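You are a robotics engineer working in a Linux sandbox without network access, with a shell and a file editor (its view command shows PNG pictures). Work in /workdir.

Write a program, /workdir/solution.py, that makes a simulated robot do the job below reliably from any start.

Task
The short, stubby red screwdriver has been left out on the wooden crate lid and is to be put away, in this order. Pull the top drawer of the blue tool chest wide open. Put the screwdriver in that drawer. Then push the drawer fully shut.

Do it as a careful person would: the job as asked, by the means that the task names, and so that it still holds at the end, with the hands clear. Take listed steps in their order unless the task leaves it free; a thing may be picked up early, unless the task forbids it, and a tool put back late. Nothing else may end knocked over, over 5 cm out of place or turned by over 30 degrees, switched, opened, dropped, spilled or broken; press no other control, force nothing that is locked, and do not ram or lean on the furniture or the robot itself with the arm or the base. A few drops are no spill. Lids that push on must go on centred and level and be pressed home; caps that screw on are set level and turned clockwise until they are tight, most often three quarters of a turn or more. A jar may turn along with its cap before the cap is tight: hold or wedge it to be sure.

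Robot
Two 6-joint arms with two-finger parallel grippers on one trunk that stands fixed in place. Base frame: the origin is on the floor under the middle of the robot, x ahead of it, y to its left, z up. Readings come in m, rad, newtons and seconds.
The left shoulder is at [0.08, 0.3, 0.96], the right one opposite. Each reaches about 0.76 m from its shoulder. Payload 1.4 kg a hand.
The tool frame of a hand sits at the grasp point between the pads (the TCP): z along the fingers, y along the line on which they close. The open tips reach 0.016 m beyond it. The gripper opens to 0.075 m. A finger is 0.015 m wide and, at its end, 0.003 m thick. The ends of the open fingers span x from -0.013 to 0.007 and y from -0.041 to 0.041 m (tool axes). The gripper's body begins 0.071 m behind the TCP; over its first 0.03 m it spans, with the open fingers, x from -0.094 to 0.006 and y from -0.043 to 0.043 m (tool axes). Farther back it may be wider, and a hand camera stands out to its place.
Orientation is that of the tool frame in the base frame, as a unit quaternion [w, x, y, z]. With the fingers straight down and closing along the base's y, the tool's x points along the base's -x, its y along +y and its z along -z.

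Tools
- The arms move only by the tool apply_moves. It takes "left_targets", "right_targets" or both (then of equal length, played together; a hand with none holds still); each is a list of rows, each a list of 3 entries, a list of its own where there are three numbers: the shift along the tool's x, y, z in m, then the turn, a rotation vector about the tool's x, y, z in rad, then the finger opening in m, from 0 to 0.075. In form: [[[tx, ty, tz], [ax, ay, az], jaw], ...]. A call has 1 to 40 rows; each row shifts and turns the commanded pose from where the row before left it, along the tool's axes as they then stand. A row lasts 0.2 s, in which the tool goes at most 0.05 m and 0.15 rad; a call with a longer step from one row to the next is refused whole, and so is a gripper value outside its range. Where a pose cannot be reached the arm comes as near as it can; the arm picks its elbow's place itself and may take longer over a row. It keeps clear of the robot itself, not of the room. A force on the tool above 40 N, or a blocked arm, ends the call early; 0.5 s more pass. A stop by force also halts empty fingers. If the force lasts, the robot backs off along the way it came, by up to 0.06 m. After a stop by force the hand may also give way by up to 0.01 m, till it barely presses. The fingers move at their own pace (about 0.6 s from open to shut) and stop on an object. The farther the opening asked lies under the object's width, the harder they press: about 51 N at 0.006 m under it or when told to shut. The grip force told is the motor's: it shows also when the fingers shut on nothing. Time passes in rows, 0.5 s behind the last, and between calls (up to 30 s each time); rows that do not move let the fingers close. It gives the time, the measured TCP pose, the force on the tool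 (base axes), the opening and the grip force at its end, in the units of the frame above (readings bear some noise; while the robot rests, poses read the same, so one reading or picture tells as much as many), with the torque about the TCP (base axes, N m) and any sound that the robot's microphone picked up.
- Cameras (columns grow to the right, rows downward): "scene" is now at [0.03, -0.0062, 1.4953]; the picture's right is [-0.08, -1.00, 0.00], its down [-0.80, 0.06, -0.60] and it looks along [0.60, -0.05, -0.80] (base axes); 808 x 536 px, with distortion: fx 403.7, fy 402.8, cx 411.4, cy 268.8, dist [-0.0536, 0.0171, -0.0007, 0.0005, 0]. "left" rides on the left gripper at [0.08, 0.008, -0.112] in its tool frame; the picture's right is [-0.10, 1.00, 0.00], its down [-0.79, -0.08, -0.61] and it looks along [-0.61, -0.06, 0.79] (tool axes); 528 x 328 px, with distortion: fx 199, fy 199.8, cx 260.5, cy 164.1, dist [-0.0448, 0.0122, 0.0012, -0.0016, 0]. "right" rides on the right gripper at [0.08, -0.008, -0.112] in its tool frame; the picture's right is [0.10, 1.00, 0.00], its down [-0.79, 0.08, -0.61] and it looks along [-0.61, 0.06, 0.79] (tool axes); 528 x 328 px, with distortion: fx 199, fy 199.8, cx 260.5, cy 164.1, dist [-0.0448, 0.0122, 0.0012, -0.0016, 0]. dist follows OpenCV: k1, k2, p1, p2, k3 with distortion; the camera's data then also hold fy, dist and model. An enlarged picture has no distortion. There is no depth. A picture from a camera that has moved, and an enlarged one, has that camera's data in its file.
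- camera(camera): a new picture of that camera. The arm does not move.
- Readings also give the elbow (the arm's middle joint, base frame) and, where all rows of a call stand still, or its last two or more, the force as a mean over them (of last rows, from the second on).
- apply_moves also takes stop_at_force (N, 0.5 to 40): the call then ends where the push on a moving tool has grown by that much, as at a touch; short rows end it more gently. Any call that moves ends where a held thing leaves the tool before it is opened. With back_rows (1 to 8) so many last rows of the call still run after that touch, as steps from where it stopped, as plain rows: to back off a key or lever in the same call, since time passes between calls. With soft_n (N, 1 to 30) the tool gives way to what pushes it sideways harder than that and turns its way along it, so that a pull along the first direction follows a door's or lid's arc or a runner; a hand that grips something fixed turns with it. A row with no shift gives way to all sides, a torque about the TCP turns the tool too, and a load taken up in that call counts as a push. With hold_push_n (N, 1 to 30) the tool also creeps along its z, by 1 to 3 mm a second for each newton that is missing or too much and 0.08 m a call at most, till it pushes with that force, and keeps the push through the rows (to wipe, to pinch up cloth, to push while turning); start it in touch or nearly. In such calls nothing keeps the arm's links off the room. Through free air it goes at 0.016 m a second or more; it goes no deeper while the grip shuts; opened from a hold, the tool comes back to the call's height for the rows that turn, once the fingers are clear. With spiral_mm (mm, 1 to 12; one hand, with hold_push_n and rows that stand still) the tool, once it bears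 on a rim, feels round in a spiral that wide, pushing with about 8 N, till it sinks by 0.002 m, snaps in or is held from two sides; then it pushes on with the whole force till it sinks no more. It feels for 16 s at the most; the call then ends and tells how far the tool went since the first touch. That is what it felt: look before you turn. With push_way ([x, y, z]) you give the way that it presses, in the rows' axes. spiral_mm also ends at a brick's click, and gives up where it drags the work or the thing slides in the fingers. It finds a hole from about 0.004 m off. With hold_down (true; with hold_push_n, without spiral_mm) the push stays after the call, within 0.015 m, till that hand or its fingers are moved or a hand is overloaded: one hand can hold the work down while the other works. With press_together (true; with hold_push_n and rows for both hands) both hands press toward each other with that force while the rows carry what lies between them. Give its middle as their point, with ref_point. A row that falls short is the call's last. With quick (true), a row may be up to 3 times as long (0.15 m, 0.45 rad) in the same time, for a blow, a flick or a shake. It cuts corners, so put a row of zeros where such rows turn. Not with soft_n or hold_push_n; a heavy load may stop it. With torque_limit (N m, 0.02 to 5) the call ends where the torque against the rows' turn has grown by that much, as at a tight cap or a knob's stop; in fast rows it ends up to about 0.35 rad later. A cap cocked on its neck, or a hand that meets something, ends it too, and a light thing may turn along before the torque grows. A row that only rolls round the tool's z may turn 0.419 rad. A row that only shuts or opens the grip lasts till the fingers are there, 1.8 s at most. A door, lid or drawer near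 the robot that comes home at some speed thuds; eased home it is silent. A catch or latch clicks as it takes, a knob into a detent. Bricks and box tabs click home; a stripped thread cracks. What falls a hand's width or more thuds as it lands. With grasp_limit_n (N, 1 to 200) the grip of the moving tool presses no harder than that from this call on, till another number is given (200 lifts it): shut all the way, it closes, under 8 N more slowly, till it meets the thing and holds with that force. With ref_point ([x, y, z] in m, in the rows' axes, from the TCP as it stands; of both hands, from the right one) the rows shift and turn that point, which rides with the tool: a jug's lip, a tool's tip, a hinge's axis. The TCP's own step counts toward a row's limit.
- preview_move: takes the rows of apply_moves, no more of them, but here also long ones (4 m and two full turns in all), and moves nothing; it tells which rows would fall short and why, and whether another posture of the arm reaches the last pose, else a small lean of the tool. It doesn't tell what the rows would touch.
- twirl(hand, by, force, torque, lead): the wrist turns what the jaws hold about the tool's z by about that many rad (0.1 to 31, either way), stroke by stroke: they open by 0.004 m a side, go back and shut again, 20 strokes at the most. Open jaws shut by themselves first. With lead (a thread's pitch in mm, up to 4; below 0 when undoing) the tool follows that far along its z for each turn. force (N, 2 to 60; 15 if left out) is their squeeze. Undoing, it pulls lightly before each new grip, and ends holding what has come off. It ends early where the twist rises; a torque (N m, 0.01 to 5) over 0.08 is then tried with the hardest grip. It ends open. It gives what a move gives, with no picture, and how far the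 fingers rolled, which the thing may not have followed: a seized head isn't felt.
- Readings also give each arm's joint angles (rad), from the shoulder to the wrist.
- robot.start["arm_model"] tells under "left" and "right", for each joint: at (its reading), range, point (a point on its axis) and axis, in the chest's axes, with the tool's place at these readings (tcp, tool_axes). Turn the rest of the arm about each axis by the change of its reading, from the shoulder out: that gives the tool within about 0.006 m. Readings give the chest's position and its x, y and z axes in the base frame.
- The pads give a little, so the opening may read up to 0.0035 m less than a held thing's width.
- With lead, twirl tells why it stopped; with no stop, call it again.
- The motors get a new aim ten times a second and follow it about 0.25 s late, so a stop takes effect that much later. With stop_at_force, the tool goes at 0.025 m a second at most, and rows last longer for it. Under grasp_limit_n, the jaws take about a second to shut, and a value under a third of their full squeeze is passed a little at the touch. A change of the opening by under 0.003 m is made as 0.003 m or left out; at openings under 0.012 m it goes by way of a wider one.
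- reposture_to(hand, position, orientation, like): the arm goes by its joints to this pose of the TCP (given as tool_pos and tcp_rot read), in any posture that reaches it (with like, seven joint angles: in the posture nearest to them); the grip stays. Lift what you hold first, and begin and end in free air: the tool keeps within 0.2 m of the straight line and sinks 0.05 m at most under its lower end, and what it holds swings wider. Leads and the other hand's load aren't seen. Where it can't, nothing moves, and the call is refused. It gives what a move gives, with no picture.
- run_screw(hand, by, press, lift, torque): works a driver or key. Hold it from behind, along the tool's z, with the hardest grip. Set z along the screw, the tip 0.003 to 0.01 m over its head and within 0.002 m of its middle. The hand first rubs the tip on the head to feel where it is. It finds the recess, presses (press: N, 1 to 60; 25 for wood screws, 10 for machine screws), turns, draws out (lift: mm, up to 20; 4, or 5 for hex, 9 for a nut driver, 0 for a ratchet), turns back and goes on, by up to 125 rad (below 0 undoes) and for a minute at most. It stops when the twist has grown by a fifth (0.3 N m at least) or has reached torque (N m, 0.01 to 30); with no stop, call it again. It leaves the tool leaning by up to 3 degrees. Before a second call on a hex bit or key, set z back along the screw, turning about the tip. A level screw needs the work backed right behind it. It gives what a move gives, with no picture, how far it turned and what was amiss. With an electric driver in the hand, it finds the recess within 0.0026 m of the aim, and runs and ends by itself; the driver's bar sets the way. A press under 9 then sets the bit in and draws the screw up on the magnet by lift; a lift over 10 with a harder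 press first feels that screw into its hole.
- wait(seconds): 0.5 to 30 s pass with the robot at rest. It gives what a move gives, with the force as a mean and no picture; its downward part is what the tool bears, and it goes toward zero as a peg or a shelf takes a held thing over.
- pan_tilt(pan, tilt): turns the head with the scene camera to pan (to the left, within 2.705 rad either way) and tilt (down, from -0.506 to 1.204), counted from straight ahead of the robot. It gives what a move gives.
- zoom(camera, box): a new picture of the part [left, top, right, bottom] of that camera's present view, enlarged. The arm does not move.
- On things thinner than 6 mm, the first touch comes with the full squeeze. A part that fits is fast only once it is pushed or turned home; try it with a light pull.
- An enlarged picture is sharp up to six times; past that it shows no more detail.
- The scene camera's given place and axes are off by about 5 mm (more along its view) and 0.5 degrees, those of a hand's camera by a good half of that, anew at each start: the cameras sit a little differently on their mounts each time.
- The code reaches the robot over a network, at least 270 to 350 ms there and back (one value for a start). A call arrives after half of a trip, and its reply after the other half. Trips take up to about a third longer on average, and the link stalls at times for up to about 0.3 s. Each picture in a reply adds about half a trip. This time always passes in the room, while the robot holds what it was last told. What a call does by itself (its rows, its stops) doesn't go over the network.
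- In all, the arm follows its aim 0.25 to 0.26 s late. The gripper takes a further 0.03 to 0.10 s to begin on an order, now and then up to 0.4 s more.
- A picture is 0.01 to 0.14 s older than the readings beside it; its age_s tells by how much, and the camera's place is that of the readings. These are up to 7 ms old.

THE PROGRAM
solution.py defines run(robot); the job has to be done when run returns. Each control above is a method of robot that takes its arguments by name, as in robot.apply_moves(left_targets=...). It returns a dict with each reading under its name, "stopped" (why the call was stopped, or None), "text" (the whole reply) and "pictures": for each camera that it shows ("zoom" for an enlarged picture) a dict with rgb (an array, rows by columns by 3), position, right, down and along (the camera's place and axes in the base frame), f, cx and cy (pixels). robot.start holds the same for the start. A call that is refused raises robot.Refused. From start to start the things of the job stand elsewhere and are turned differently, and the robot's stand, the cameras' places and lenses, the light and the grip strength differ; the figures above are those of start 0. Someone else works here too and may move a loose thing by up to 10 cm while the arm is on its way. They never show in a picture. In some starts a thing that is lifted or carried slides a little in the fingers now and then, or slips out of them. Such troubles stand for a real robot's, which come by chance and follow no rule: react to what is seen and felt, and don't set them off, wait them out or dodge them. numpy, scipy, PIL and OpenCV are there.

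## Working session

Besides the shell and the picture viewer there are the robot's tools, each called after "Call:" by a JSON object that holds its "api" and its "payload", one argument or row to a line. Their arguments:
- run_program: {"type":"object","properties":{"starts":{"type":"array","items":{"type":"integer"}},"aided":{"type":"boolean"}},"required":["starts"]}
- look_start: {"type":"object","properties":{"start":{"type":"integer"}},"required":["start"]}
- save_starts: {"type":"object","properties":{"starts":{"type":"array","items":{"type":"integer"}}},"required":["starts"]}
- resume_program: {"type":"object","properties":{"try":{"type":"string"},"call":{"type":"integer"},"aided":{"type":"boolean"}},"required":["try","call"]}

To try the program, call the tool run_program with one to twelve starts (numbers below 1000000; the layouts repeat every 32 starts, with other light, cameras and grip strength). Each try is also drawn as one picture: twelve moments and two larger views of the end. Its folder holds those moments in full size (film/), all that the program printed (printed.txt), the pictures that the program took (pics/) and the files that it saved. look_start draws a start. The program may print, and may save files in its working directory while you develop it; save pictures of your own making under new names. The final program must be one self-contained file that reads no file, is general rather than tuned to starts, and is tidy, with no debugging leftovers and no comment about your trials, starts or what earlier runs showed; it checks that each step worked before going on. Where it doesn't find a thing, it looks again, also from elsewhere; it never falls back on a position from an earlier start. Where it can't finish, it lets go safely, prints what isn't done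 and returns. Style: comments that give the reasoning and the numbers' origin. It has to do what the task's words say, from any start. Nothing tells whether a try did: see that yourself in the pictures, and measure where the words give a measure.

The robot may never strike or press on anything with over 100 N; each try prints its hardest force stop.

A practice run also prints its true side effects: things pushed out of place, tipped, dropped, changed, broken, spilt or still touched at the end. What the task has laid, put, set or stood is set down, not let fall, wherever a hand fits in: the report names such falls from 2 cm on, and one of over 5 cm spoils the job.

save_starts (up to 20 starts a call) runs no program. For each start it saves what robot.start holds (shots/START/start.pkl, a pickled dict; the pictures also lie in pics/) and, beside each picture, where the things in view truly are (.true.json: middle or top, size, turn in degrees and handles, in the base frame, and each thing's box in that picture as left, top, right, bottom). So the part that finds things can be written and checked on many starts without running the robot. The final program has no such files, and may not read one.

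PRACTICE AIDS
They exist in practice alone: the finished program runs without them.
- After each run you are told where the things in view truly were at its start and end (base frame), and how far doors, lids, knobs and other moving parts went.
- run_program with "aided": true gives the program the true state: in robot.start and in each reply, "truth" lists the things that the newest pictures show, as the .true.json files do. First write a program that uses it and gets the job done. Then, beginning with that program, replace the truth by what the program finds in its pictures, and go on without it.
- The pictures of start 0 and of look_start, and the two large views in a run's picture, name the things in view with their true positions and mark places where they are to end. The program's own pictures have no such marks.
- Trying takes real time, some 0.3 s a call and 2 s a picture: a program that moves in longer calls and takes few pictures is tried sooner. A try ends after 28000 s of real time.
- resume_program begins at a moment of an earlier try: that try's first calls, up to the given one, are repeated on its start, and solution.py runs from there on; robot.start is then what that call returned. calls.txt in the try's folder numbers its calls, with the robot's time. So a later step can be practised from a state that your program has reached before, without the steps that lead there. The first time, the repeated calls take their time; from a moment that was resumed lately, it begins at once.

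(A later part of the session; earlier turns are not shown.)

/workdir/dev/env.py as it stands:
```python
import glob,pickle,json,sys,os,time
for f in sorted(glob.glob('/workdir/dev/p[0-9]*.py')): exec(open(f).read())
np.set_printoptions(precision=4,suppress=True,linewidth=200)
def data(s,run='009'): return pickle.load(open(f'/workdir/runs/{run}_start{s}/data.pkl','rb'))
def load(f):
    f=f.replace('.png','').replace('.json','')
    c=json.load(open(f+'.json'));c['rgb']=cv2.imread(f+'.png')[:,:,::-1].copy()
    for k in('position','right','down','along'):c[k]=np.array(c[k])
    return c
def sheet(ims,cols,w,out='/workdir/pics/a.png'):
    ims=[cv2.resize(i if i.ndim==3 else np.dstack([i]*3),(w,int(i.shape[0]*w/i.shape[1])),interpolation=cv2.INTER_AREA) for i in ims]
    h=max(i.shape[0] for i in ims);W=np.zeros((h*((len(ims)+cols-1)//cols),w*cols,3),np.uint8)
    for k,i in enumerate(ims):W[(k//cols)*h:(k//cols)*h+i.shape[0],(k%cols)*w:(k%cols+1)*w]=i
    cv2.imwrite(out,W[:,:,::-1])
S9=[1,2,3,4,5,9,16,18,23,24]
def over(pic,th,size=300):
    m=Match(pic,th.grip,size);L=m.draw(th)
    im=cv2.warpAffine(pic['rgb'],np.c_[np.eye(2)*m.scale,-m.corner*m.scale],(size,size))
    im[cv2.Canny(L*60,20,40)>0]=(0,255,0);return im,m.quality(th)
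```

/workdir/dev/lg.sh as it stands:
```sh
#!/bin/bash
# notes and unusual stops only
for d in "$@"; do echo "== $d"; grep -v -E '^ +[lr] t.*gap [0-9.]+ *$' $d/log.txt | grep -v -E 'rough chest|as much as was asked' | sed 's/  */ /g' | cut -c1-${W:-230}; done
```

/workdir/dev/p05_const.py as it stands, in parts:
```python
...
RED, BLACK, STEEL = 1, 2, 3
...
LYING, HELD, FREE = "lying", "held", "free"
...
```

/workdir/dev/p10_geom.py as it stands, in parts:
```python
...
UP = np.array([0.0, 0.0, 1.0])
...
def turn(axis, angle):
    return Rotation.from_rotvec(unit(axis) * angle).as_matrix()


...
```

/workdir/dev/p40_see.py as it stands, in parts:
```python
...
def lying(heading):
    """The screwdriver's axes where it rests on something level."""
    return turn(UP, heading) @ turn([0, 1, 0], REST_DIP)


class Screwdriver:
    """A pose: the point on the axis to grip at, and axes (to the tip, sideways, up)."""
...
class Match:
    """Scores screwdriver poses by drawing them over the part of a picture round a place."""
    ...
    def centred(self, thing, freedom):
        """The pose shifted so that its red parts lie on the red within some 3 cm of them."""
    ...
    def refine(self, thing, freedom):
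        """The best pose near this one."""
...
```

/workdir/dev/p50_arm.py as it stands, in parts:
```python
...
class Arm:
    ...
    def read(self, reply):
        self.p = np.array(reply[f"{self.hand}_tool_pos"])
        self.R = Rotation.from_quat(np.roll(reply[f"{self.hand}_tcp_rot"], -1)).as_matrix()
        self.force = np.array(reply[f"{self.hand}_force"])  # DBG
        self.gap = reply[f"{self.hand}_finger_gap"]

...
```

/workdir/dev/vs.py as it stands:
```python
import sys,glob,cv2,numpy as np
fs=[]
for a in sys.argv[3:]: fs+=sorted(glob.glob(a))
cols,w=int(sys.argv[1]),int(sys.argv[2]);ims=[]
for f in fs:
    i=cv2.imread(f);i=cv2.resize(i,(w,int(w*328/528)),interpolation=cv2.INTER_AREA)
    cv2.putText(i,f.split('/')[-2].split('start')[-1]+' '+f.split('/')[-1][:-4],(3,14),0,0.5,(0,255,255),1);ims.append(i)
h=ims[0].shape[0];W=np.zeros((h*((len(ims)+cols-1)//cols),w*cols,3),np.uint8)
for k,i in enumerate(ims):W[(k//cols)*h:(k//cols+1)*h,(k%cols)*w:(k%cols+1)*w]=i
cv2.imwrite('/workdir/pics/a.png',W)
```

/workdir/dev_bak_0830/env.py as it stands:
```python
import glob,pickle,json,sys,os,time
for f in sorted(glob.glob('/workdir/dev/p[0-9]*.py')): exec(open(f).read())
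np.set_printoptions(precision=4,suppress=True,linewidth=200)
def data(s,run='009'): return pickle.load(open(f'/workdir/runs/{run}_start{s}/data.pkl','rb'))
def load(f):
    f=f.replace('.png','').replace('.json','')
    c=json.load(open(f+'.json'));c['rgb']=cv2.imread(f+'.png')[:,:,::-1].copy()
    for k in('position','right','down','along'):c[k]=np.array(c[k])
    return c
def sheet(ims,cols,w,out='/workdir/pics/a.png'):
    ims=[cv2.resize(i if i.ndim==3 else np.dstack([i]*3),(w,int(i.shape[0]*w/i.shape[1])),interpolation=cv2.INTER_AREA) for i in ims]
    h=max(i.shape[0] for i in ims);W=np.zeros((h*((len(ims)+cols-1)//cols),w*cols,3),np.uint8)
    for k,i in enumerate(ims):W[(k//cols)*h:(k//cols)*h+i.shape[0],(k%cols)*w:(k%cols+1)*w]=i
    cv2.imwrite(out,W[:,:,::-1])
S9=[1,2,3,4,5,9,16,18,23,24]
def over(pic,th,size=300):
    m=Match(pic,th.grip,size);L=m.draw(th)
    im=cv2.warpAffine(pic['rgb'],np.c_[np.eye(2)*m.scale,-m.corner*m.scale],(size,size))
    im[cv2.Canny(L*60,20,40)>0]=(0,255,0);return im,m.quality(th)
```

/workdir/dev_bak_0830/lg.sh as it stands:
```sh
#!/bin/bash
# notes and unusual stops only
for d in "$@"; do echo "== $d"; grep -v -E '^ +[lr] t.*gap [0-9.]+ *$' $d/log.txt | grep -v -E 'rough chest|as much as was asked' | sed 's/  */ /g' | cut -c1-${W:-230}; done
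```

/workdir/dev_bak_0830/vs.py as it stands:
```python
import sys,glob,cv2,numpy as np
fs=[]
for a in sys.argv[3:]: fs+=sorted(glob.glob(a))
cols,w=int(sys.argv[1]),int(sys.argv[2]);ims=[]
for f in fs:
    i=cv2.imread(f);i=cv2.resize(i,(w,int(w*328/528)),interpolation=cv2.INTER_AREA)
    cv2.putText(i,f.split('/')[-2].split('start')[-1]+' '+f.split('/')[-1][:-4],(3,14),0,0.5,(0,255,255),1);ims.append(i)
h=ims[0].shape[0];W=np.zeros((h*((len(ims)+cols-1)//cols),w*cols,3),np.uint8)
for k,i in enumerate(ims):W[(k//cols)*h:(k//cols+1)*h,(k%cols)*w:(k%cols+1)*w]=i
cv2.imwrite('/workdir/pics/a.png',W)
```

View /workdir/pics/a.png

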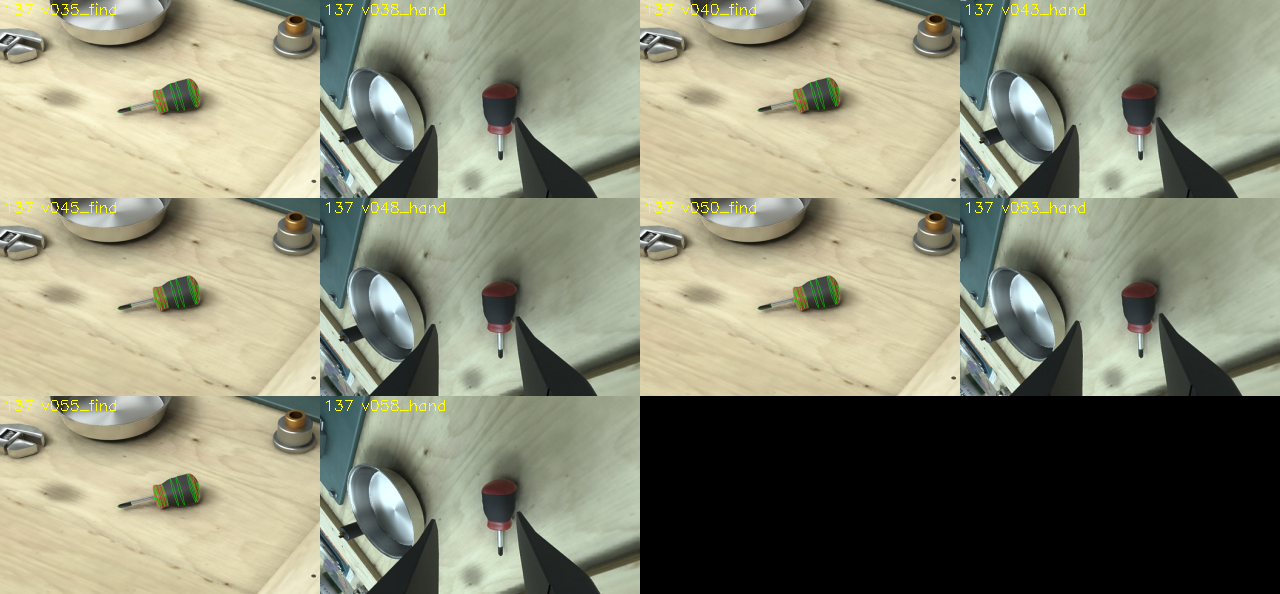

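```bash
cd /workdir; sed -n '1,/^found/p' runs/022_start151/log.txt | sed 's/  */ /g' | cut -c1-190; W=170 dev/lg.sh runs/022_start141 runs/022_start155
```

```text
 l t5 p [0.2313 0.5942 0.9459] lag [-2.2 0.7 4.1] F [1.6 2. 1.1] gap 0.0750 
 r t9 p [ 0.3994 -0.3012 0.949 ] lag [0.5 1.2 1. ] F [ 3.5 -1.1 0.3] gap 0.0750 
chest [ 0.6971 -0.2606 0.9129] -0.0002
pinch [ 0.6972 -0.1006 0.916 ] [ 0.9976 -0.0002 -0.0698]
 r t14 p [ 0.3994 -0.3002 0.9488] lag [0.5 0.2 1.2] F [ 4.1 -0.8 1.3] gap 0.0601 
 r t20 p [ 0.6254 -0.1033 0.9175] lag [-0.2 2.7 -1.5] F [-6.3 -3.3 4.5] gap 0.0601 
 r t22 p [ 0.6631 -0.101 0.9224] lag [ 2.1 0.4 -6.4] F [-5.7 -2.9 2.6] gap 0.0601 
 r t23 p [ 0.6797 -0.0998 0.9166] lag [ 2.5 -0.4 -7. ] F [-7. -3.6 4.2] gap 0.0601 
 r t24 p [ 0.6826 -0.1 0.9175] lag [ 2.6 -0.2 -7.9] F [-6.2 -2.3 2.6] gap 0.0601 
 r t26 p [ 0.685 -0.099 0.9168] lag [ 3.2 -1.2 -7.2] F [-5.3 -1.6 0.5] gap 0.0601 
 r t27 p [ 0.6887 -0.0988 0.9174] lag [ 2.5 -1.4 -7.8] F [-6.4 -2.4 2.5] gap 0.0601 
 r t28 p [ 0.6921 -0.0986 0.9162] lag [ 2.1 -1.6 -6.6] F [-3.6 -1.4 1.5] gap 0.0601 
 r t29 p [ 0.6946 -0.099 0.9169] lag [ 2.6 -1.2 -7.3] F [-6.2 -2. 2.2] gap 0.0601 
 r t30 p [ 0.6982 -0.099 0.9161] lag [ 2. -1.2 -6.5] F [-10.3 -4.9 3.6] gap 0.0601 
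 r t31 p [ 0.7019 -0.0982 0.9161] lag [ 1.3 -2. -6.5] F [-7. -3.2 2.9] gap 0.0601 
 r t32 p [ 0.7044 -0.0997 0.9177] lag [ 1.8 -0.5 -8.1] F [-5.9 -1.8 2. ] gap 0.0601 
 r t33 p [ 0.7059 -0.0989 0.9169] lag [ 3.3 -1.3 -7.3] F [-11.8 -3.6 2.9] gap 0.0601 
 r t34 p [ 0.7061 -0.0988 0.9168] lag [ 6.1 -1.4 -7.2] F [-15. -5.4 3.1] gap 0.0601 
 r t35 p [ 0.7059 -0.0987 0.9174] lag [ 2.3 -1.5 -7.8] F [ 5.4 4.7 -1. ] gap 0.0601 
 r t37 p [ 0.7076 -0.0969 0.923 ] lag [ 0.6 -3.3 -13.4] F [0.4 1.6 0.4] gap 0.0241 
pinched [ 0.7076 -0.0969 0.923 ] 0.0241
 r t43 p [ 0.3874 -0.0941 0.918 ] lag [-4.2 -6. -8.4] F [3.9 0.7 0.1] gap 0.0239 
 r t44 p [ 0.3472 -0.0939 0.9175] lag [-3.8 -6.2 -7.9] F [4.1 1.7 0. ] gap 0.0241 
 r t45 p [ 0.3468 -0.0938 0.9175] lag [-6.4 -6.3 -7.9] F [6.4 2.5 0.6] gap 0.0241 
 r t46 p [ 0.3444 -0.0939 0.9174] lag [-7. -6.2 -7.8] F [5.8 3. 0.1] gap 0.0241 
drawer 0.3632 0.0241
 r t47 p [ 0.3447 -0.0942 0.9173] lag [-3.3 -5.9 -7.7] F [2.1 1.2 0.7] gap 0.0241 
 l t49 p [0.2303 0.5938 0.9455] lag [-1.2 1.1 4.5] F [ 2.2 1.7 -0.2] gap 0.0750 
found scene [0.6801 0.3879 0.8165] -168.1969 r 0.6264
== runs/022_start141
chest [ 0.8036 -0.2666 0.9034] 0.0003
pinch [ 0.8036 -0.2666 0.916 ] [ 0.9632 0.1702 -0.2079]
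pinched [ 0.798 -0.2649 0.9326] 0.0282
drawer 0.3797 0.0275
found scene [0.6686 0.3117 0.8165] 8.6639 r 0.6085
grasp [ 0. 0. 35. 0.] 0 [0.663 0.3108 0.8171]
hand sees [0.6771 0.3143 0.8224] [8.4 2.6 5.9] [ 5. -8.] 0.8284
grasp [ 0. 0. 35. 0.] 0 [0.6714 0.3137 0.823 ]
touch True [-3.7 -0.5 12.7]
hand sees [0.6786 0.3186 0.8197] [ 1.5 4.3 -2.6] [ 6. -10.] 0.8911
missing [ 5.2 4.8 -15.4]
slid [ 2.6 3.4 -15.2]
shut on 0.0336 0.0330
hand sees [0.6443 0.3084 0.8506] [ 0.2 -0. 0.6] [ 11. -30.] 0.8381
held [ 0.0101 -0.0002 0.011 ] [-0.4606 0.0928 0.8827]
stow 0.0189 [ 0.5877 -0.1316 0.8849] [ 0.5969 -0.5237 -0.6079] fall 0.0040 room 0.1804 0.5368
 l t85 p [0.6525 0.3102 0.951 ] lag [-126.8 -387.4 62.5] F [-6.3 -1. -0.5] gap 0.0000 stopped in row 4 (left hand): the held thing left the tool; the commanded pose is no
found scene [0.8061 0.3942 0.8165] -114.4328 r 0.7518
stroke 25 0.0060
hand sees [0.8135 0.3959 0.8257] [7.5 1.7 9.2] [-114. -12.] 0.6734
stroke 20 0.0060
stroke touch True [ 2.5 -0.4 3.2]
found scene [0.7841 0.4003 0.8165] -107.6605 r 0.7308
stroke 30 0.0120
hand sees [0.7959 0.4023 0.8231] [11.7 2.1 6.6] [-111. -10.] 0.7367
stroke 25 0.0120
stroke touch True [ 3.9 1. -0.4]
found scene [0.7622 0.407 0.8165] -106.6669 r 0.7101
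grasp [180. -30. 50. -15.] 0.0600 [0.7387 0.3471 0.8214]
hand sees [0.7752 0.4148 0.8248] [13. 7.7 8.3] [-109. -9.] 0.6856
stroke 30 0.0120
hand sees [0.7719 0.4129 0.8227] [-3.3 -1.9 -2.1] [-109. -10.] 0.7669
stroke 35 0.0120
stroke touch True [5.3 1.7 1.2]
found scene [0.7383 0.413 0.8165] -108.2833 r 0.6874
grasp [180. -30. 45. -10.] 0.0500 [0.717 0.3627 0.8202]
hand sees [0.7536 0.4234 0.8215] [15.4 10.3 5. ] [-110. -8.] 0.7297
grasp [180. -30. 45. -15.] 0.0600 [0.7263 0.3657 0.8271]
touch True [-2.6 0.1 -1. ]
hand sees None None None None
found scene [0.738 0.4131 0.8165] -107.8830 r 0.6871
grasp [180. 0. 30. -30.] 0.0500 [0.7164 0.3624 0.8253]
hand sees [0.7505 0.4217 0.8207] [12.5 8.6 4.2] [-111. -8.] 0.7228
grasp [180. 0. 35. -30.] 0.0500 [0.7259 0.372 0.8292]
touch True [-1.3 0.1 -1. ]
hand sees [0.7513 0.4253 0.8167] [ 0.8 3.7 -4. ] [-118. 4.] 0.4786
missing [-1.4 5.3 -3. ]
shut on 0.0048 0.0056
hand sees None None None None
held [-0.0443 -0.0031 0.0397] [ 0.7306 0.0589 -0.6803]
stow 0.0104 [ 0.5503 -0.0063 0.8841] [ 0.3397 -0.4322 -0.8354] fall 0.0031 room 0.3649 0.1800
hand sees None None None None
held [-0.0443 -0.0031 0.0397] [ 0.7306 0.0589 -0.6803]
floor True [ 4.5 -1.3 -8.5]
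red near drawer [ 0.5674 -0.0454 0.8685]
drawer 0.0013 0.0282
shut check 0.0013 [ 1.301 -0.9119 -0.9742]
== runs/022_start155
chest [ 0.7851 -0.2621 0.9123] 0.0100
pinch [ 0.7849 -0.2421 0.916 ] [ 0.9781 0.0097 -0.2079]
pinched [ 0.8023 -0.2396 0.9241] 0.0277
drawer 0.3779 0.0273
found scene [0.6908 0.3863 0.8165] 81.7903 r 0.6366
grasp [ 0. 0. 25. -25.] 0 [0.6862 0.3822 0.83 ]
hand sees [0.7407 0.3628 0.8294] [ 49.9 -23.6 12.9] [75. -6.] 0.7564
found scene [0.7229 0.3502 0.8165] 75.3858 r 0.6647
grasp [180. 0. -15. 30.] 0 [0.7175 0.3518 0.8327]
hand sees [0.7381 0.3605 0.8257] [15.1 10.3 9.2] [77. -6.] 0.7144
stroke 40 0.0120
hand sees [0.7364 0.3612 0.8295] [-1.7 0.7 3.9] [77. -7.] 0.7147
stroke 40 0.0120
stroke touch True [ 5.1 -1.5 -7.1]
found scene [0.7011 0.3558 0.8165] 81.5594 r 0.6434
grasp [ 0. 0. 10. -30.] 0 [0.6955 0.3534 0.8318]
hand sees [0.7169 0.3683 0.8278] [15.8 12.5 11.3] [81. -8.] 0.7478
grasp [ 0. 0. 20. -30.] 0 [0.7109 0.3649 0.8434]
touch True [-3.8 -1.8 -0.3]
hand sees [0.7163 0.3685 0.8292] [-0.6 0.2 1.5] [80. -8.] 0.7630
missing [3.2 2.1 1.8]
shut on 0.0344 0.0330
hand sees [0.6809 0.3596 0.8685] [ 0.1 -0.5 -0.6] [80. -8.] 0.7593
held [-0.0019 0.0001 0.0134] [-0.898 0.0449 0.4376]
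stow 0.0280 [ 0.5739 -0.0114 0.8814] [ 0.5289 -0.1943 -0.8261] fall 0.0023 room 0.2733 0.1800
hand sees [0.5265 0.0026 1.0137] [ 0.3 1.1 -1.3] [-82. -8.] 0.7915
held [-0.0005 0. 0.0144] [-0.9276 0.0036 0.3736]
floor True [ 2. -0.9 -1.5]
red near drawer [ 0.594 -0.0185 0.8685]
drawer 0.0003 0.0272
shut check 0.0003 [-0.0813 -0.0093 0.073 ]
```

```bash
cd /workdir; cat dev/p30_cam.py dev/p40_see.py
```

```text
# ---------------------------------------------------------------- cameras

def camera_axes(pic):
    return np.array([pic["right"], pic["down"], pic["along"]], float).T


def rays(pic, pixels):
    """Base-frame directions through pixels, scaled to one unit along the view."""
    fy = pic.get("fy", pic["f"])
    matrix = np.array([[pic["f"], 0, pic["cx"]], [0, fy, pic["cy"]], [0, 0, 1]])
    flat = cv2.undistortPoints(np.asarray(pixels, float).reshape(-1, 1, 2), matrix,
                               np.asarray(pic.get("dist", np.zeros(5)), float)).reshape(-1, 2)
    return np.c_[flat, np.ones(len(flat))] @ camera_axes(pic).T


def at_height(pic, pixels, z):
    """Where the rays through pixels meet the level plane at this height."""
    d = rays(pic, pixels)
    return pic["position"] + d * ((z - pic["position"][2]) / d[:, 2:])


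def project(pic, points):
    """Pixels of base-frame points; points far outside the view stay outside."""
    local = (np.asarray(points, float) - pic["position"]) @ camera_axes(pic)
    depth = np.maximum(local[..., 2], 1e-3)
    x, y = np.clip(local[..., 0] / depth, -3, 3), np.clip(local[..., 1] / depth, -3, 3)
    if "dist" in pic:
        k1, k2, p1, p2, k3 = pic["dist"]
        r = x * x + y * y
        gain = 1 + r * (k1 + r * (k2 + r * k3))
        x, y = (x * gain + 2 * p1 * x * y + p2 * (r + 2 * x * x),
                y * gain + 2 * p2 * x * y + p1 * (r + 2 * y * y))
    return np.stack([pic["f"] * x + pic["cx"], pic.get("fy", pic["f"]) * y + pic["cy"]], -1)


def sample(pic, image, points):
    """The image's values where a 2-d grid of base-frame points shows; 0 outside it."""
    uv = project(pic, points).astype(np.float32)
    return cv2.remap(image, uv[..., 0], uv[..., 1], cv2.INTER_LINEAR)


# ---------------------------------------------------------------- finding things

def soft(x):
    """A smooth step from 0 to 1 as x passes from about -2 to 2."""
    return 1 / (1 + np.exp(-np.clip(x, -20, 20)))


def log_colours(rgb):
    """Logs of the channels: their differences hardly change with the brightness."""
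    return np.moveaxis(np.log(cv2.GaussianBlur(rgb.astype(np.float32), (0, 0), 0.7) + 10), -1, 0)


def redness(rgb):
    """Near 1 on the handle's red: log R/G is 0.75 there, and 0.4 where it is overexposed.
    Wood and brass come to 0.35 as well, but have much more green than blue."""
    r, g, b = log_colours(rgb)
    return soft((r - g - np.maximum(g - b - 0.1, 0) - 0.34) / 0.05)


def blueness(rgb):
    """Log B/R: some 0.8 higher on the chest's paint than on bare metal in any light."""
    r, _, b = log_colours(rgb)
    return b - r


class Chest:
    """The shut top drawer's pull, and the chest's axes: inward, to the left and up."""

    def __init__(self, pull, heading):
        self.pull, self.heading = pull, heading
        self.axes = turn(UP, heading)
        self.inward, self.left = self.axes[:, 0], self.axes[:, 1]

    def front(self, sideways, heights):
        """A grid of points on the plane of the lips, from the pull."""
        return self.pull + sideways[None, :, None] * self.left + heights[:, None, None] * UP


def spot_chest(pic):
    """Roughly where the chest is: the upright plane on which the four top lips show
    as bare metal with blue paint below, each at its height. None if there is none."""
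    blue = blueness(pic["rgb"])
    sideways = np.arange(-0.8, 0.8, 0.01)
    lips = -PULL_SPACING * np.arange(4)
    heights = np.r_[lips, lips - LIP_HEIGHT / 2 - 0.012]
    best, chest = 0.4 * PULL_LENGTH / 0.01, None
    for heading in np.radians(np.arange(-20, 21, 2)):
        for x in np.arange(0.5, 1.1, 0.005):
            guess = Chest(np.array([x, -0.2, PULL_HEIGHT]), heading)
            seen = sample(pic, blue, guess.front(sideways, heights))
            match = np.clip((seen[4:] - seen[:4]) / 0.5, -1, 1)
            if match.mean(0).sum() > best:
                best = match.mean(0).sum()
                window = np.convolve(match[0] - 0.3, np.ones(round(PULL_LENGTH / 0.01)), "same")
                chest = Chest(guess.pull + sideways[window.argmax()] * guess.left, heading)
    return chest


def measure_chest(pic, rough):
    """Place the chest by the lower corners of its top lip. They are level and a known
    length apart, which fixes range and heading. None if the lip isn't seen whole."""
    sideways, heights = np.arange(-0.38, 0.38, 0.001), np.arange(0.010, -0.036, -0.0005)
    blue = sample(pic, blueness(pic["rgb"]), rough.front(sideways, heights))
    metal, paint = np.percentile(blue[:, abs(sideways) < 0.2], [15, 85])
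    blue = soft(10 * ((blue - metal) / max(paint - metal, 0.3) - 0.5))
    edge = (1 - blue[:-8]) * blue[8:]  # metal, and paint 4 mm lower
    columns = np.flatnonzero((edge.max(0) > 0.5) & (abs(sideways) < 0.26))
    if len(columns) < 300:
        return None
    lower = (heights[:-8] - 0.002) @ edge[:, columns]**2 / (edge[:, columns]**2).sum(0)
    line = least_squares(lambda c: np.polyval(c, sideways[columns]) - lower, [0, np.median(lower)],
                         loss="soft_l1", f_scale=0.0005).x
    rows = np.round((heights[0] - np.polyval(line, sideways) - 0.005) / 0.0005).astype(int)
    on_lip = cv2.blur(blue, (1, 7))[np.clip(rows, 0, len(heights) - 1), np.arange(len(sideways))]
    middle = len(sideways) // 2
    painted = np.flatnonzero(np.convolve(on_lip, np.ones(5) / 5, "same") > 0.5)
    if not (painted < middle).any() or not (painted > middle).any():
        return None
    ends = sideways[[painted[painted < middle].max(), painted[painted > middle].min()]]
    corners = rough.pull + ends[:, None] * rough.left + np.polyval(line, ends)[:, None] * UP
    if abs(PULL_LENGTH / (ends[1] - ends[0]) - 1) > 0.05:
        return None
    sights = (corners - pic["position"]) / (pic["position"][2] - corners[:, 2:])
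    right, left = pic["position"] + sights * PULL_LENGTH / np.linalg.norm(sights[1] - sights[0])
    along = left - right
    return Chest((left + right) / 2 + LIP_HEIGHT / 2 * UP, np.arctan2(-along[0], along[1]))


def lying(heading):
    """The screwdriver's axes where it rests on something level."""
    return turn(UP, heading) @ turn([0, 1, 0], REST_DIP)


class Screwdriver:
    """A pose: the point on the axis to grip at, and axes (to the tip, sideways, up)."""

    def __init__(self, grip, axes):
        self.grip, self.axes = grip, axes

    @property
    def heading(self):
        return np.arctan2(self.axes[1, 0], self.axes[0, 0])

    def relative_to(self, p, R):
        return Screwdriver(R.T @ (self.grip - p), R.T @ self.axes)

    def carried_to(self, p, R):
        return Screwdriver(p + R @ self.grip, R @ self.axes)

    def between_pads(self):
        """This tool-frame pose as shut jaws force it to be: centred, and flat against them.
        Friction can keep it askew, so the direction of its axis stays."""
        ahead = self.axes[:, 0]
        up = unit(np.cross(ahead, [0, -np.sign(ahead[0]), 0]))
        pinched = self.grip + ((PAD - self.grip) @ ahead) * ahead
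        return Screwdriver(self.grip - pinched * [0, 1, 0], np.c_[ahead, np.cross(up, ahead), up])

    def rings(self):
        """Surface points, ring by ring. The section is a rounded square."""
        a = np.linspace(0, 2 * np.pi, 16, endpoint=False)
        section = np.c_[0 * a, np.cos(a), np.sin(a)]
        section /= np.linalg.norm(section, ord=2.6, axis=1, keepdims=True)
        along, width = np.array(PROFILE)[:, :2].T
        local = width[:, None, None] * section + (along - GRIP_AT)[:, None, None] * [1, 0, 0]
        return self.grip + local @ self.axes.T


class Match:
    """Scores screwdriver poses by drawing them over the part of a picture round a place."""

    def __init__(self, pic, place, size):
        self.pic, self.size = pic, size
        half = 0.09 * pic["f"] / max((place - pic["position"]) @ pic["along"], 0.03)
        self.corner, self.scale = project(pic, place) - half, size / (2 * half)
        warp = np.c_[np.eye(2) * self.scale, -self.corner * self.scale]
        rgb = cv2.GaussianBlur(pic["rgb"], (0, 0), max(0.3, 0.4 / self.scale))
        rgb = cv2.warpAffine(rgb, warp, (size, size), borderValue=(200, 200, 200))
        self.red = redness(rgb)
        # The black grip, sheen and all, is under 0.75 as bright as the red beside it.
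        # Shadows on the wood are as dark, but browner; the red's own green and blue,
        # equal in white light, tell the colour cast. The press is as dark too, but green:
        # log G/R is 0.2 there and under 0.05 on the grip.
        r, g, b = log_colours(rgb)
        bright, cast = (np.average(c, weights=self.red + 1e-9) for c in (rgb[..., 0], g - b))
        dark = soft((0.75 - rgb.max(2) / bright) / 0.05) * soft((0.05 + 1.3 * cast - r + b) / 0.04)
        dark *= (1 - self.red) * soft((0.11 - g + r) / 0.02)
        # Dark counts for less than red either way, as fingers are dark too. Before the
        # drawer's black liner it earns nothing, and the bright shaft stands out instead.
        shown = cv2.warpAffine(np.ones(pic["rgb"].shape[:2]), warp, (size, size))
        gloom = soft((np.average(dark, weights=shown + 1e-9) - 0.62) / 0.04)
        self.gains = {RED: shown * (2 * self.red - 1 + 0.4 * dark * (1 - gloom)),
                      BLACK: shown * ((1.3 * dark - 0.7) * (1 - gloom)
                                      + 0.3 * np.minimum(2 * dark - 1, 0) * gloom),
                      STEEL: shown * gloom * (1 - 2 * dark)}

    def draw(self, thing):
        corners = np.round((project(self.pic, thing.rings()) - self.corner) * self.scale * 16)
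        corners = np.clip(corners, -1e5, 1e5).astype(np.int32)
        viewer = (self.pic["position"] - thing.grip) @ thing.axes[:, 0] + GRIP_AT
        labels = np.zeros((self.size, self.size), np.uint8)
        for k in sorted(range(len(PROFILE) - 1),
                        key=lambda k: -abs((PROFILE[k][0] + PROFILE[k + 1][0]) / 2 - viewer)):
            hull = cv2.convexHull(corners[k:k + 2].reshape(-1, 2))
            cv2.fillConvexPoly(labels, hull, PROFILE[k][2], shift=4)
        return labels

    def score(self, thing):
        labels = self.draw(thing)
        return sum(gain[labels == colour].sum() for colour, gain in self.gains.items())

    def quality(self, thing):
        """From 0 to 1: how well the red parts and, as far as it shows, the grip agree."""
        labels = self.draw(thing)
        red, black = labels == RED, labels == BLACK
        overlap = self.red[red].sum() / max(np.maximum(self.red, red).sum(), 1)
        slack = 0.3 * red.sum() + 1
        return overlap * ((self.gains[BLACK][black] >= 0).sum() + slack) / (black.sum() + slack)

    def centred(self, thing, freedom):
        """The pose shifted so that its red parts lie on the red within some 3 cm of them."""
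        grid = np.moveaxis(np.mgrid[:self.size, :self.size][::-1], 0, -1)
        for _ in range(2):
            drawn = self.draw(thing) == RED
            if not drawn.any():
                break
            middle = grid[drawn].mean(0)
            weights = self.red * np.exp(-((grid - middle)**2).sum(-1) / (0.3 * self.size)**2)
            seen = np.tensordot(weights, grid, 2) / (weights.sum() + 1e-9)
            pixel = project(self.pic, thing.grip) + (seen - middle) / self.scale
            depth = (thing.grip - self.pic["position"]) @ self.pic["along"]
            grip = (at_height(self.pic, pixel, thing.grip[2]) if freedom == LYING
                    else self.pic["position"] + depth * rays(self.pic, pixel))
            thing = Screwdriver(grip[0], thing.axes)
        return thing

    def refine(self, thing, freedom):
        """The best pose near this one."""
        sight = unit(thing.grip - self.pic["position"])
        ways = (np.diag([1, 1, 0]) if freedom == LYING
                else np.c_[camera_axes(self.pic)[:, :2], 2 * sight * (freedom == FREE)])
        # Seen end on, the picture tells little of the axis; this holds it in place then.
        stiffness = 0.002 * self.red.sum()

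        def pose(v):
            yaw, dip = 0.1 * v[3], 0.1 * v[4] * (freedom != LYING)
            return Screwdriver(thing.grip + 0.004 * ways @ v[:3],
                               turn(UP, yaw) @ thing.axes @ turn([0, 1, 0], dip))

        def cost(v):
            tried = pose(v)
            # What lies on the lid can't seem steeper than its rest and the camera's error.
            steep = max(abs(tried.axes[2, 0]) - 0.22, 0) * (freedom != HELD)
            return stiffness * (v[3]**2 + v[4]**2 + 2000 * steep) - self.score(tried)

        return pose(descend(cost, np.zeros(5), 1, xatol=0.05, fatol=0.5).x)


def red_spots(pic, near, radius):
    """Places at the height of `near`, and within a radius of it, that show as red
    patches of a size that the handle's ends could have; the largest comes first."""
    mask = (redness(pic["rgb"]) > 0.5).astype(np.uint8)
    _, _, stats, centres = cv2.connectedComponentsWithStats(mask)
    spots = []
    for pixels, place in zip(stats[1:, cv2.CC_STAT_AREA], at_height(pic, centres, near[2])[1:]):
        depth = (place - pic["position"]) @ pic["along"]
        area = pixels * (depth / pic["f"])**2  # the butt seen square on is 9 cm2
        if depth > 0 and np.linalg.norm(place - near) < radius and 0.4e-4 < area < 40e-4:
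            spots.append((area, place))
    return [place for _, place in sorted(spots, key=lambda spot: -spot[0])]


def fit_screwdriver(pic, place, attitudes, freedom):
    """The screwdriver near a place in an enlarged picture, with axes near one of those
    given; None if nothing fits. True fits have a quality of 0.5 to 0.9."""
    match = Match(pic, place, 130)
    guesses = [match.centred(Screwdriver(place, axes), freedom) for axes in attitudes]
    guesses.sort(key=match.score, reverse=True)
    thing = max((match.refine(guess, freedom) for guess in guesses[:4]), key=match.score)
    match = Match(pic, thing.grip, 300)
    thing = match.refine(match.refine(thing, freedom), freedom)
    return thing if match.quality(thing) > 0.4 else None
```

```bash
cd /workdir; python3 dev/vs.py 5 256 'runs/022_start141/v*.png'; grep -H "^missing" runs/0{11,12,13,14,15,16,19,20,21,22}_*/log.txt | awk -F'[][]' '{split($2,a," "); if (a[3]<-8) print}' | cut -c1-100
```

```text
runs/019_start31/log.txt:missing [  3.2   2.7 -10.4]
runs/021_start129/log.txt:missing [  0.1   4.8 -18.4]
runs/022_start141/log.txt:missing [  5.2   4.8 -15.4]
runs/022_start152/log.txt:missing [ 8.2 -0.2 -8.9]
```

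View /workdir/pics/a.png

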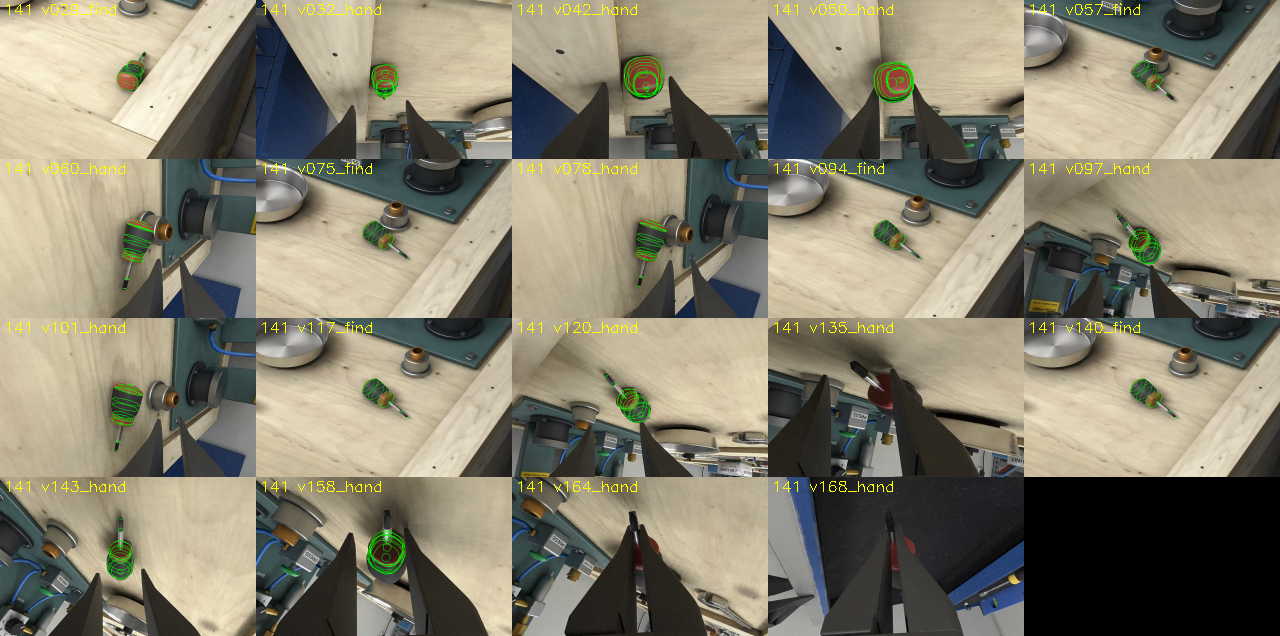

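```bash
cd /workdir; cat > dev/t38.py <<'E'
exec(open('/workdir/dev/env.py').read())
note=lambda *a:0
pic=pickle.load(open('/workdir/runs/022_start137/v038_hand.pkl','rb'))
rgb=pic['rgb'];print(rgb.shape)
h,w=rgb.shape[:2]
for name,(x,y) in dict(butt=(180/320,91/198),grip=(179/320,110/198),collar=(180/320,130/198),wood=(230/320,90/198),shadow=(180/320,70/198),finger=(215/320,170/198)).items():
    print(name,rgb[int(y*h)-2:int(y*h)+3,int(x*w)-2:int(x*w)+3].reshape(-1,3).mean(0))
place=np.array([0.6963,0.5108,0.8165])
m=Match(pic,place,300)
atts=[turn(UP,a)@lying(np.radians(137)) for a in (0,-.4,.4)]
match = Match(pic, place, 130)
g=[match.centred(Screwdriver(place, a), FREE) for a in atts]
th=max((match.refine(x,FREE) for x in g),key=match.score)
m=Match(pic,th.grip,300);th=m.refine(m.refine(th,FREE),FREE)
im,q=over(pic,th);print(q,th.grip)
sheet([im,(m.red*255).astype(np.uint8),np.clip(128+120*m.gains[BLACK],0,255).astype(np.uint8)],3,400)
E
python3 dev/t38.py
```

```text
(328, 528, 3)
butt [71.96 36.2  31.84]
grip [45.76 52.52 56.4 ]
collar [147.8 111.  117.2]
wood [150.72 157.84 135.44]
shadow [107.28 112.08  93.76]
finger [52.24 57.08 51.92]
0.3530591491384609 [0.6801 0.5066 0.796 ]
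```

View /workdir/pics/a.png

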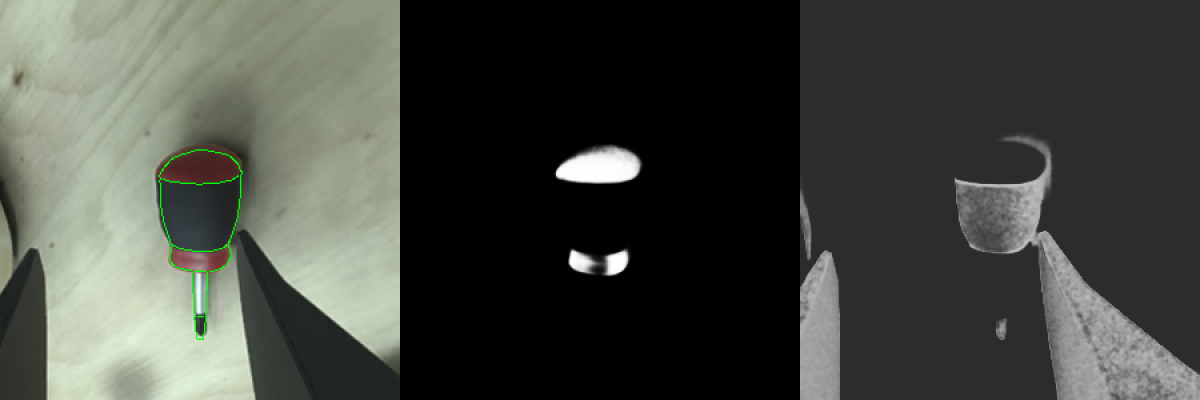

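```bash
cd /workdir; cat > dev/t39.py <<'E'
exec(open('/workdir/dev/env.py').read())
import re
rows={}
for d in sorted(glob.glob('/workdir/runs/0[12][0-9]_start*')):
    s=int(d.split('start')[-1])
    fs=sorted(glob.glob(d+'/pics/*_left.png'))
    if len(fs)<3: continue
    out=[]
    for f in fs[:5]:
        im=cv2.imread(f)[:,:,::-1].astype(float)
        body=im[270:310,230:330].reshape(-1,3).mean(0)
        med=np.median(im[:200].reshape(-1,3),0)
        out.append((np.log(body[1]/body[0]),np.log(body[2]/body[1]),np.log(med[1]/med[0]),np.log(med[2]/med[1]),body[1],med[1]))
    rows[s]=np.array(out)
for s,o in sorted(rows.items(),key=lambda x:x[1][1,0]):
    print('%4d'%s,'body G/R',np.round(o[:,0],2),'B/G',np.round(o[:,1],2),'wood G/R %.2f B/G %.2f'%tuple(o[1,2:4]),'lum',o[1,4:].round())
E
python3 dev/t39.py | awk 'NR<=12 || NR%4==0 || NR>50'; python3 dev/vs.py 4 320 'runs/022_start137/pics/0[04]*left.png' 'runs/022_start141/pics/0[0-9]*left.png'
```

```text
 146 body G/R [-0.12 -0.17 -0.16 -0.15 -0.15] B/G [-0.06 -0.15 -0.11 -0.12 -0.1 ] wood G/R -0.17 B/G -0.20 lum [ 33. 180.]
  41 body G/R [-0.1  -0.14 -0.14 -0.14 -0.11] B/G [-0.09 -0.19 -0.2  -0.19 -0.11] wood G/R -0.14 B/G -0.23 lum [ 56. 177.]
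  30 body G/R [-0.07 -0.11 -0.11 -0.1  -0.08] B/G [-0.07 -0.14 -0.15 -0.13 -0.09] wood G/R -0.12 B/G -0.23 lum [ 36. 149.]
  15 body G/R [-0.06 -0.1  -0.12 -0.11 -0.07] B/G [-0.01 -0.1  -0.13 -0.12 -0.04] wood G/R -0.12 B/G -0.21 lum [ 29. 156.]
  29 body G/R [-0.06 -0.09 -0.1  -0.1  -0.08] B/G [-0.04 -0.1  -0.14 -0.12 -0.1 ] wood G/R -0.12 B/G -0.22 lum [ 35. 155.]
  80 body G/R [-0.05 -0.09 -0.09 -0.09 -0.05] B/G [-0.02 -0.11 -0.11 -0.11 -0.05] wood G/R -0.09 B/G -0.18 lum [ 41. 162.]
 108 body G/R [-0.04 -0.09 -0.1  -0.09 -0.06] B/G [-0.04 -0.13 -0.14 -0.13 -0.07] wood G/R -0.09 B/G -0.20 lum [ 38. 168.]
 135 body G/R [-0.03 -0.08 -0.09 -0.09 -0.05] B/G [ 0.   -0.09 -0.11 -0.1  -0.04] wood G/R -0.08 B/G -0.18 lum [ 34. 165.]
 154 body G/R [-0.04 -0.08 -0.08 -0.08 -0.06] B/G [-0.09 -0.16 -0.17 -0.16 -0.13] wood G/R -0.09 B/G -0.25 lum [ 45. 157.]
   3 body G/R [-0.05 -0.08 -0.08 -0.08 -0.06] B/G [-0.01 -0.05 -0.07 -0.06 -0.02] wood G/R -0.12 B/G -0.19 lum [ 60. 172.]
  27 body G/R [-0.07 -0.07 -0.08 -0.07 -0.07] B/G [-0.07 -0.09 -0.1  -0.09 -0.09] wood G/R -0.08 B/G -0.12 lum [ 46. 140.]
  21 body G/R [-0.04 -0.07 -0.07 -0.07 -0.07] B/G [-0.05 -0.13 -0.13 -0.13 -0.13] wood G/R -0.11 B/G -0.23 lum [ 50. 176.]
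   5 body G/R [-0.01 -0.05 -0.06 -0.06 -0.06] B/G [-0.   -0.08 -0.08 -0.09 -0.09] wood G/R -0.09 B/G -0.17 lum [ 47. 177.]
 149 body G/R [-0.02 -0.05 -0.05 -0.04 -0.03] B/G [ 0.03 -0.03 -0.03 -0.02 -0.  ] wood G/R -0.12 B/G -0.15 lum [ 52. 147.]
  53 body G/R [-0.02 -0.05 -0.05 -0.05 -0.02] B/G [-0.   -0.07 -0.07 -0.07 -0.04] wood G/R -0.11 B/G -0.16 lum [ 62. 178.]
  16 body G/R [ 0.02 -0.03 -0.02 -0.02 -0.02] B/G [ 0.02 -0.08 -0.06 -0.06 -0.06] wood G/R -0.05 B/G -0.06 lum [ 33. 135.]
 145 body G/R [ 0.01 -0.02 -0.03 -0.03 -0.03] B/G [ 0.   -0.08 -0.08 -0.09 -0.08] wood G/R -0.06 B/G -0.16 lum [ 48. 149.]
  20 body G/R [ 0.02 -0.02 -0.03 -0.02  0.01] B/G [ 0.03 -0.05 -0.06 -0.06 -0.  ] wood G/R -0.06 B/G -0.18 lum [ 46. 180.]
  19 body G/R [-0.01 -0.01 -0.02 -0.02 -0.02] B/G [ 0.02  0.01 -0.01  0.   -0.01] wood G/R -0.02 B/G -0.05 lum [ 50. 153.]
  64 body G/R [-0.01 -0.01 -0.01 -0.01 -0.01] B/G [-0.01 -0.02 -0.02 -0.02 -0.03] wood G/R -0.08 B/G -0.21 lum [ 51. 184.]
   9 body G/R [ 0.03 -0.01 -0.01 -0.01 -0.01] B/G [ 0.05 -0.04 -0.05 -0.03 -0.05] wood G/R -0.05 B/G -0.14 lum [ 47. 156.]
 138 body G/R [-0.   -0.   -0.01 -0.01 -0.01] B/G [ 0.   -0.   -0.01 -0.01 -0.01] wood G/R -0.08 B/G -0.20 lum [ 56. 195.]
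  68 body G/R [ 0.   -0.   -0.01 -0.01 -0.01] B/G [0.08 0.07 0.05 0.05 0.05] wood G/R -0.08 B/G -0.06 lum [ 37. 122.]
 130 body G/R [ 0.01  0.    0.   -0.   -0.  ] B/G [-0.01 -0.03 -0.02 -0.03 -0.03] wood G/R -0.07 B/G -0.21 lum [ 53. 167.]
 131 body G/R [0.05 0.   0.   0.   0.02] B/G [ 0.05 -0.05 -0.05 -0.04 -0.01] wood G/R -0.04 B/G -0.13 lum [ 42. 139.]
  13 body G/R [0.02 0.01 0.   0.   0.  ] B/G [0.07 0.04 0.04 0.04 0.03] wood G/R 0.00 B/G -0.01 lum [ 63. 165.]
  23 body G/R [0.04 0.01 0.01 0.01 0.01] B/G [0.08 0.01 0.01 0.01 0.01] wood G/R -0.04 B/G -0.11 lum [ 47. 163.]
 133 body G/R [0.03 0.01 0.   0.01 0.02] B/G [ 0.04  0.   -0.01 -0.    0.02] wood G/R -0.06 B/G -0.15 lum [ 49. 188.]
   0 body G/R [0.02 0.01 0.   0.01 0.01] B/G [ 0.01 -0.   -0.01 -0.01 -0.  ] wood G/R -0.01 B/G -0.10 lum [ 54. 143.]
  14 body G/R [0.01 0.01 0.   0.   0.01] B/G [-0.01 -0.02 -0.03 -0.03 -0.02] wood G/R -0.01 B/G -0.14 lum [ 51. 163.]
 150 body G/R [0.03 0.01 0.01 0.01 0.02] B/G [-0.01 -0.04 -0.06 -0.05 -0.03] wood G/R -0.03 B/G -0.19 lum [ 50. 169.]
  12 body G/R [0.04 0.01 0.02 0.02 0.02] B/G [0.09 0.05 0.07 0.07 0.07] wood G/R -0.04 B/G -0.11 lum [ 38. 177.]
  45 body G/R [0.05 0.02 0.   0.01 0.01] B/G [ 0.08  0.01 -0.02 -0.02 -0.02] wood G/R -0.03 B/G -0.13 lum [ 36. 143.]
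  36 body G/R [0.02 0.02 0.02 0.02 0.02] B/G [ 0.02  0.01  0.   -0.    0.01] wood G/R -0.06 B/G -0.13 lum [ 57. 149.]
   2 body G/R [0.03 0.02 0.02 0.02 0.03] B/G [0.04 0.01 0.01 0.01 0.02] wood G/R -0.05 B/G -0.16 lum [ 49. 168.]
  96 body G/R [0.03 0.02 0.02 0.02 0.02] B/G [ 0.01  0.   -0.    0.   -0.  ] wood G/R -0.06 B/G -0.16 lum [ 53. 171.]
   1 body G/R [0.06 0.03 0.03 0.03 0.03] B/G [0.09 0.03 0.03 0.03 0.03] wood G/R -0.01 B/G -0.09 lum [ 43. 175.]
  32 body G/R [0.04 0.04 0.04 0.04 0.04] B/G [0.04 0.03 0.03 0.03 0.03] wood G/R -0.04 B/G -0.16 lum [ 57. 186.]
 152 body G/R [0.04 0.04 0.04 0.04 0.03] B/G [0.04 0.03 0.03 0.04 0.03] wood G/R -0.04 B/G -0.15 lum [ 42. 176.]
 102 body G/R [0.09 0.08 0.08 0.08 0.08] B/G [0.08 0.06 0.06 0.06 0.05] wood G/R -0.01 B/G -0.14 lum [ 41. 159.]
  70 body G/R [0.09 0.1  0.1  0.1  0.08] B/G [0.06 0.05 0.05 0.05 0.04] wood G/R 0.01 B/G -0.15 lum [ 41. 172.]
 137 body G/R [0.16 0.18 0.18 0.18 0.18] B/G [0.07 0.04 0.04 0.04 0.04] wood G/R 0.08 B/G -0.10 lum [ 26. 171.]
```

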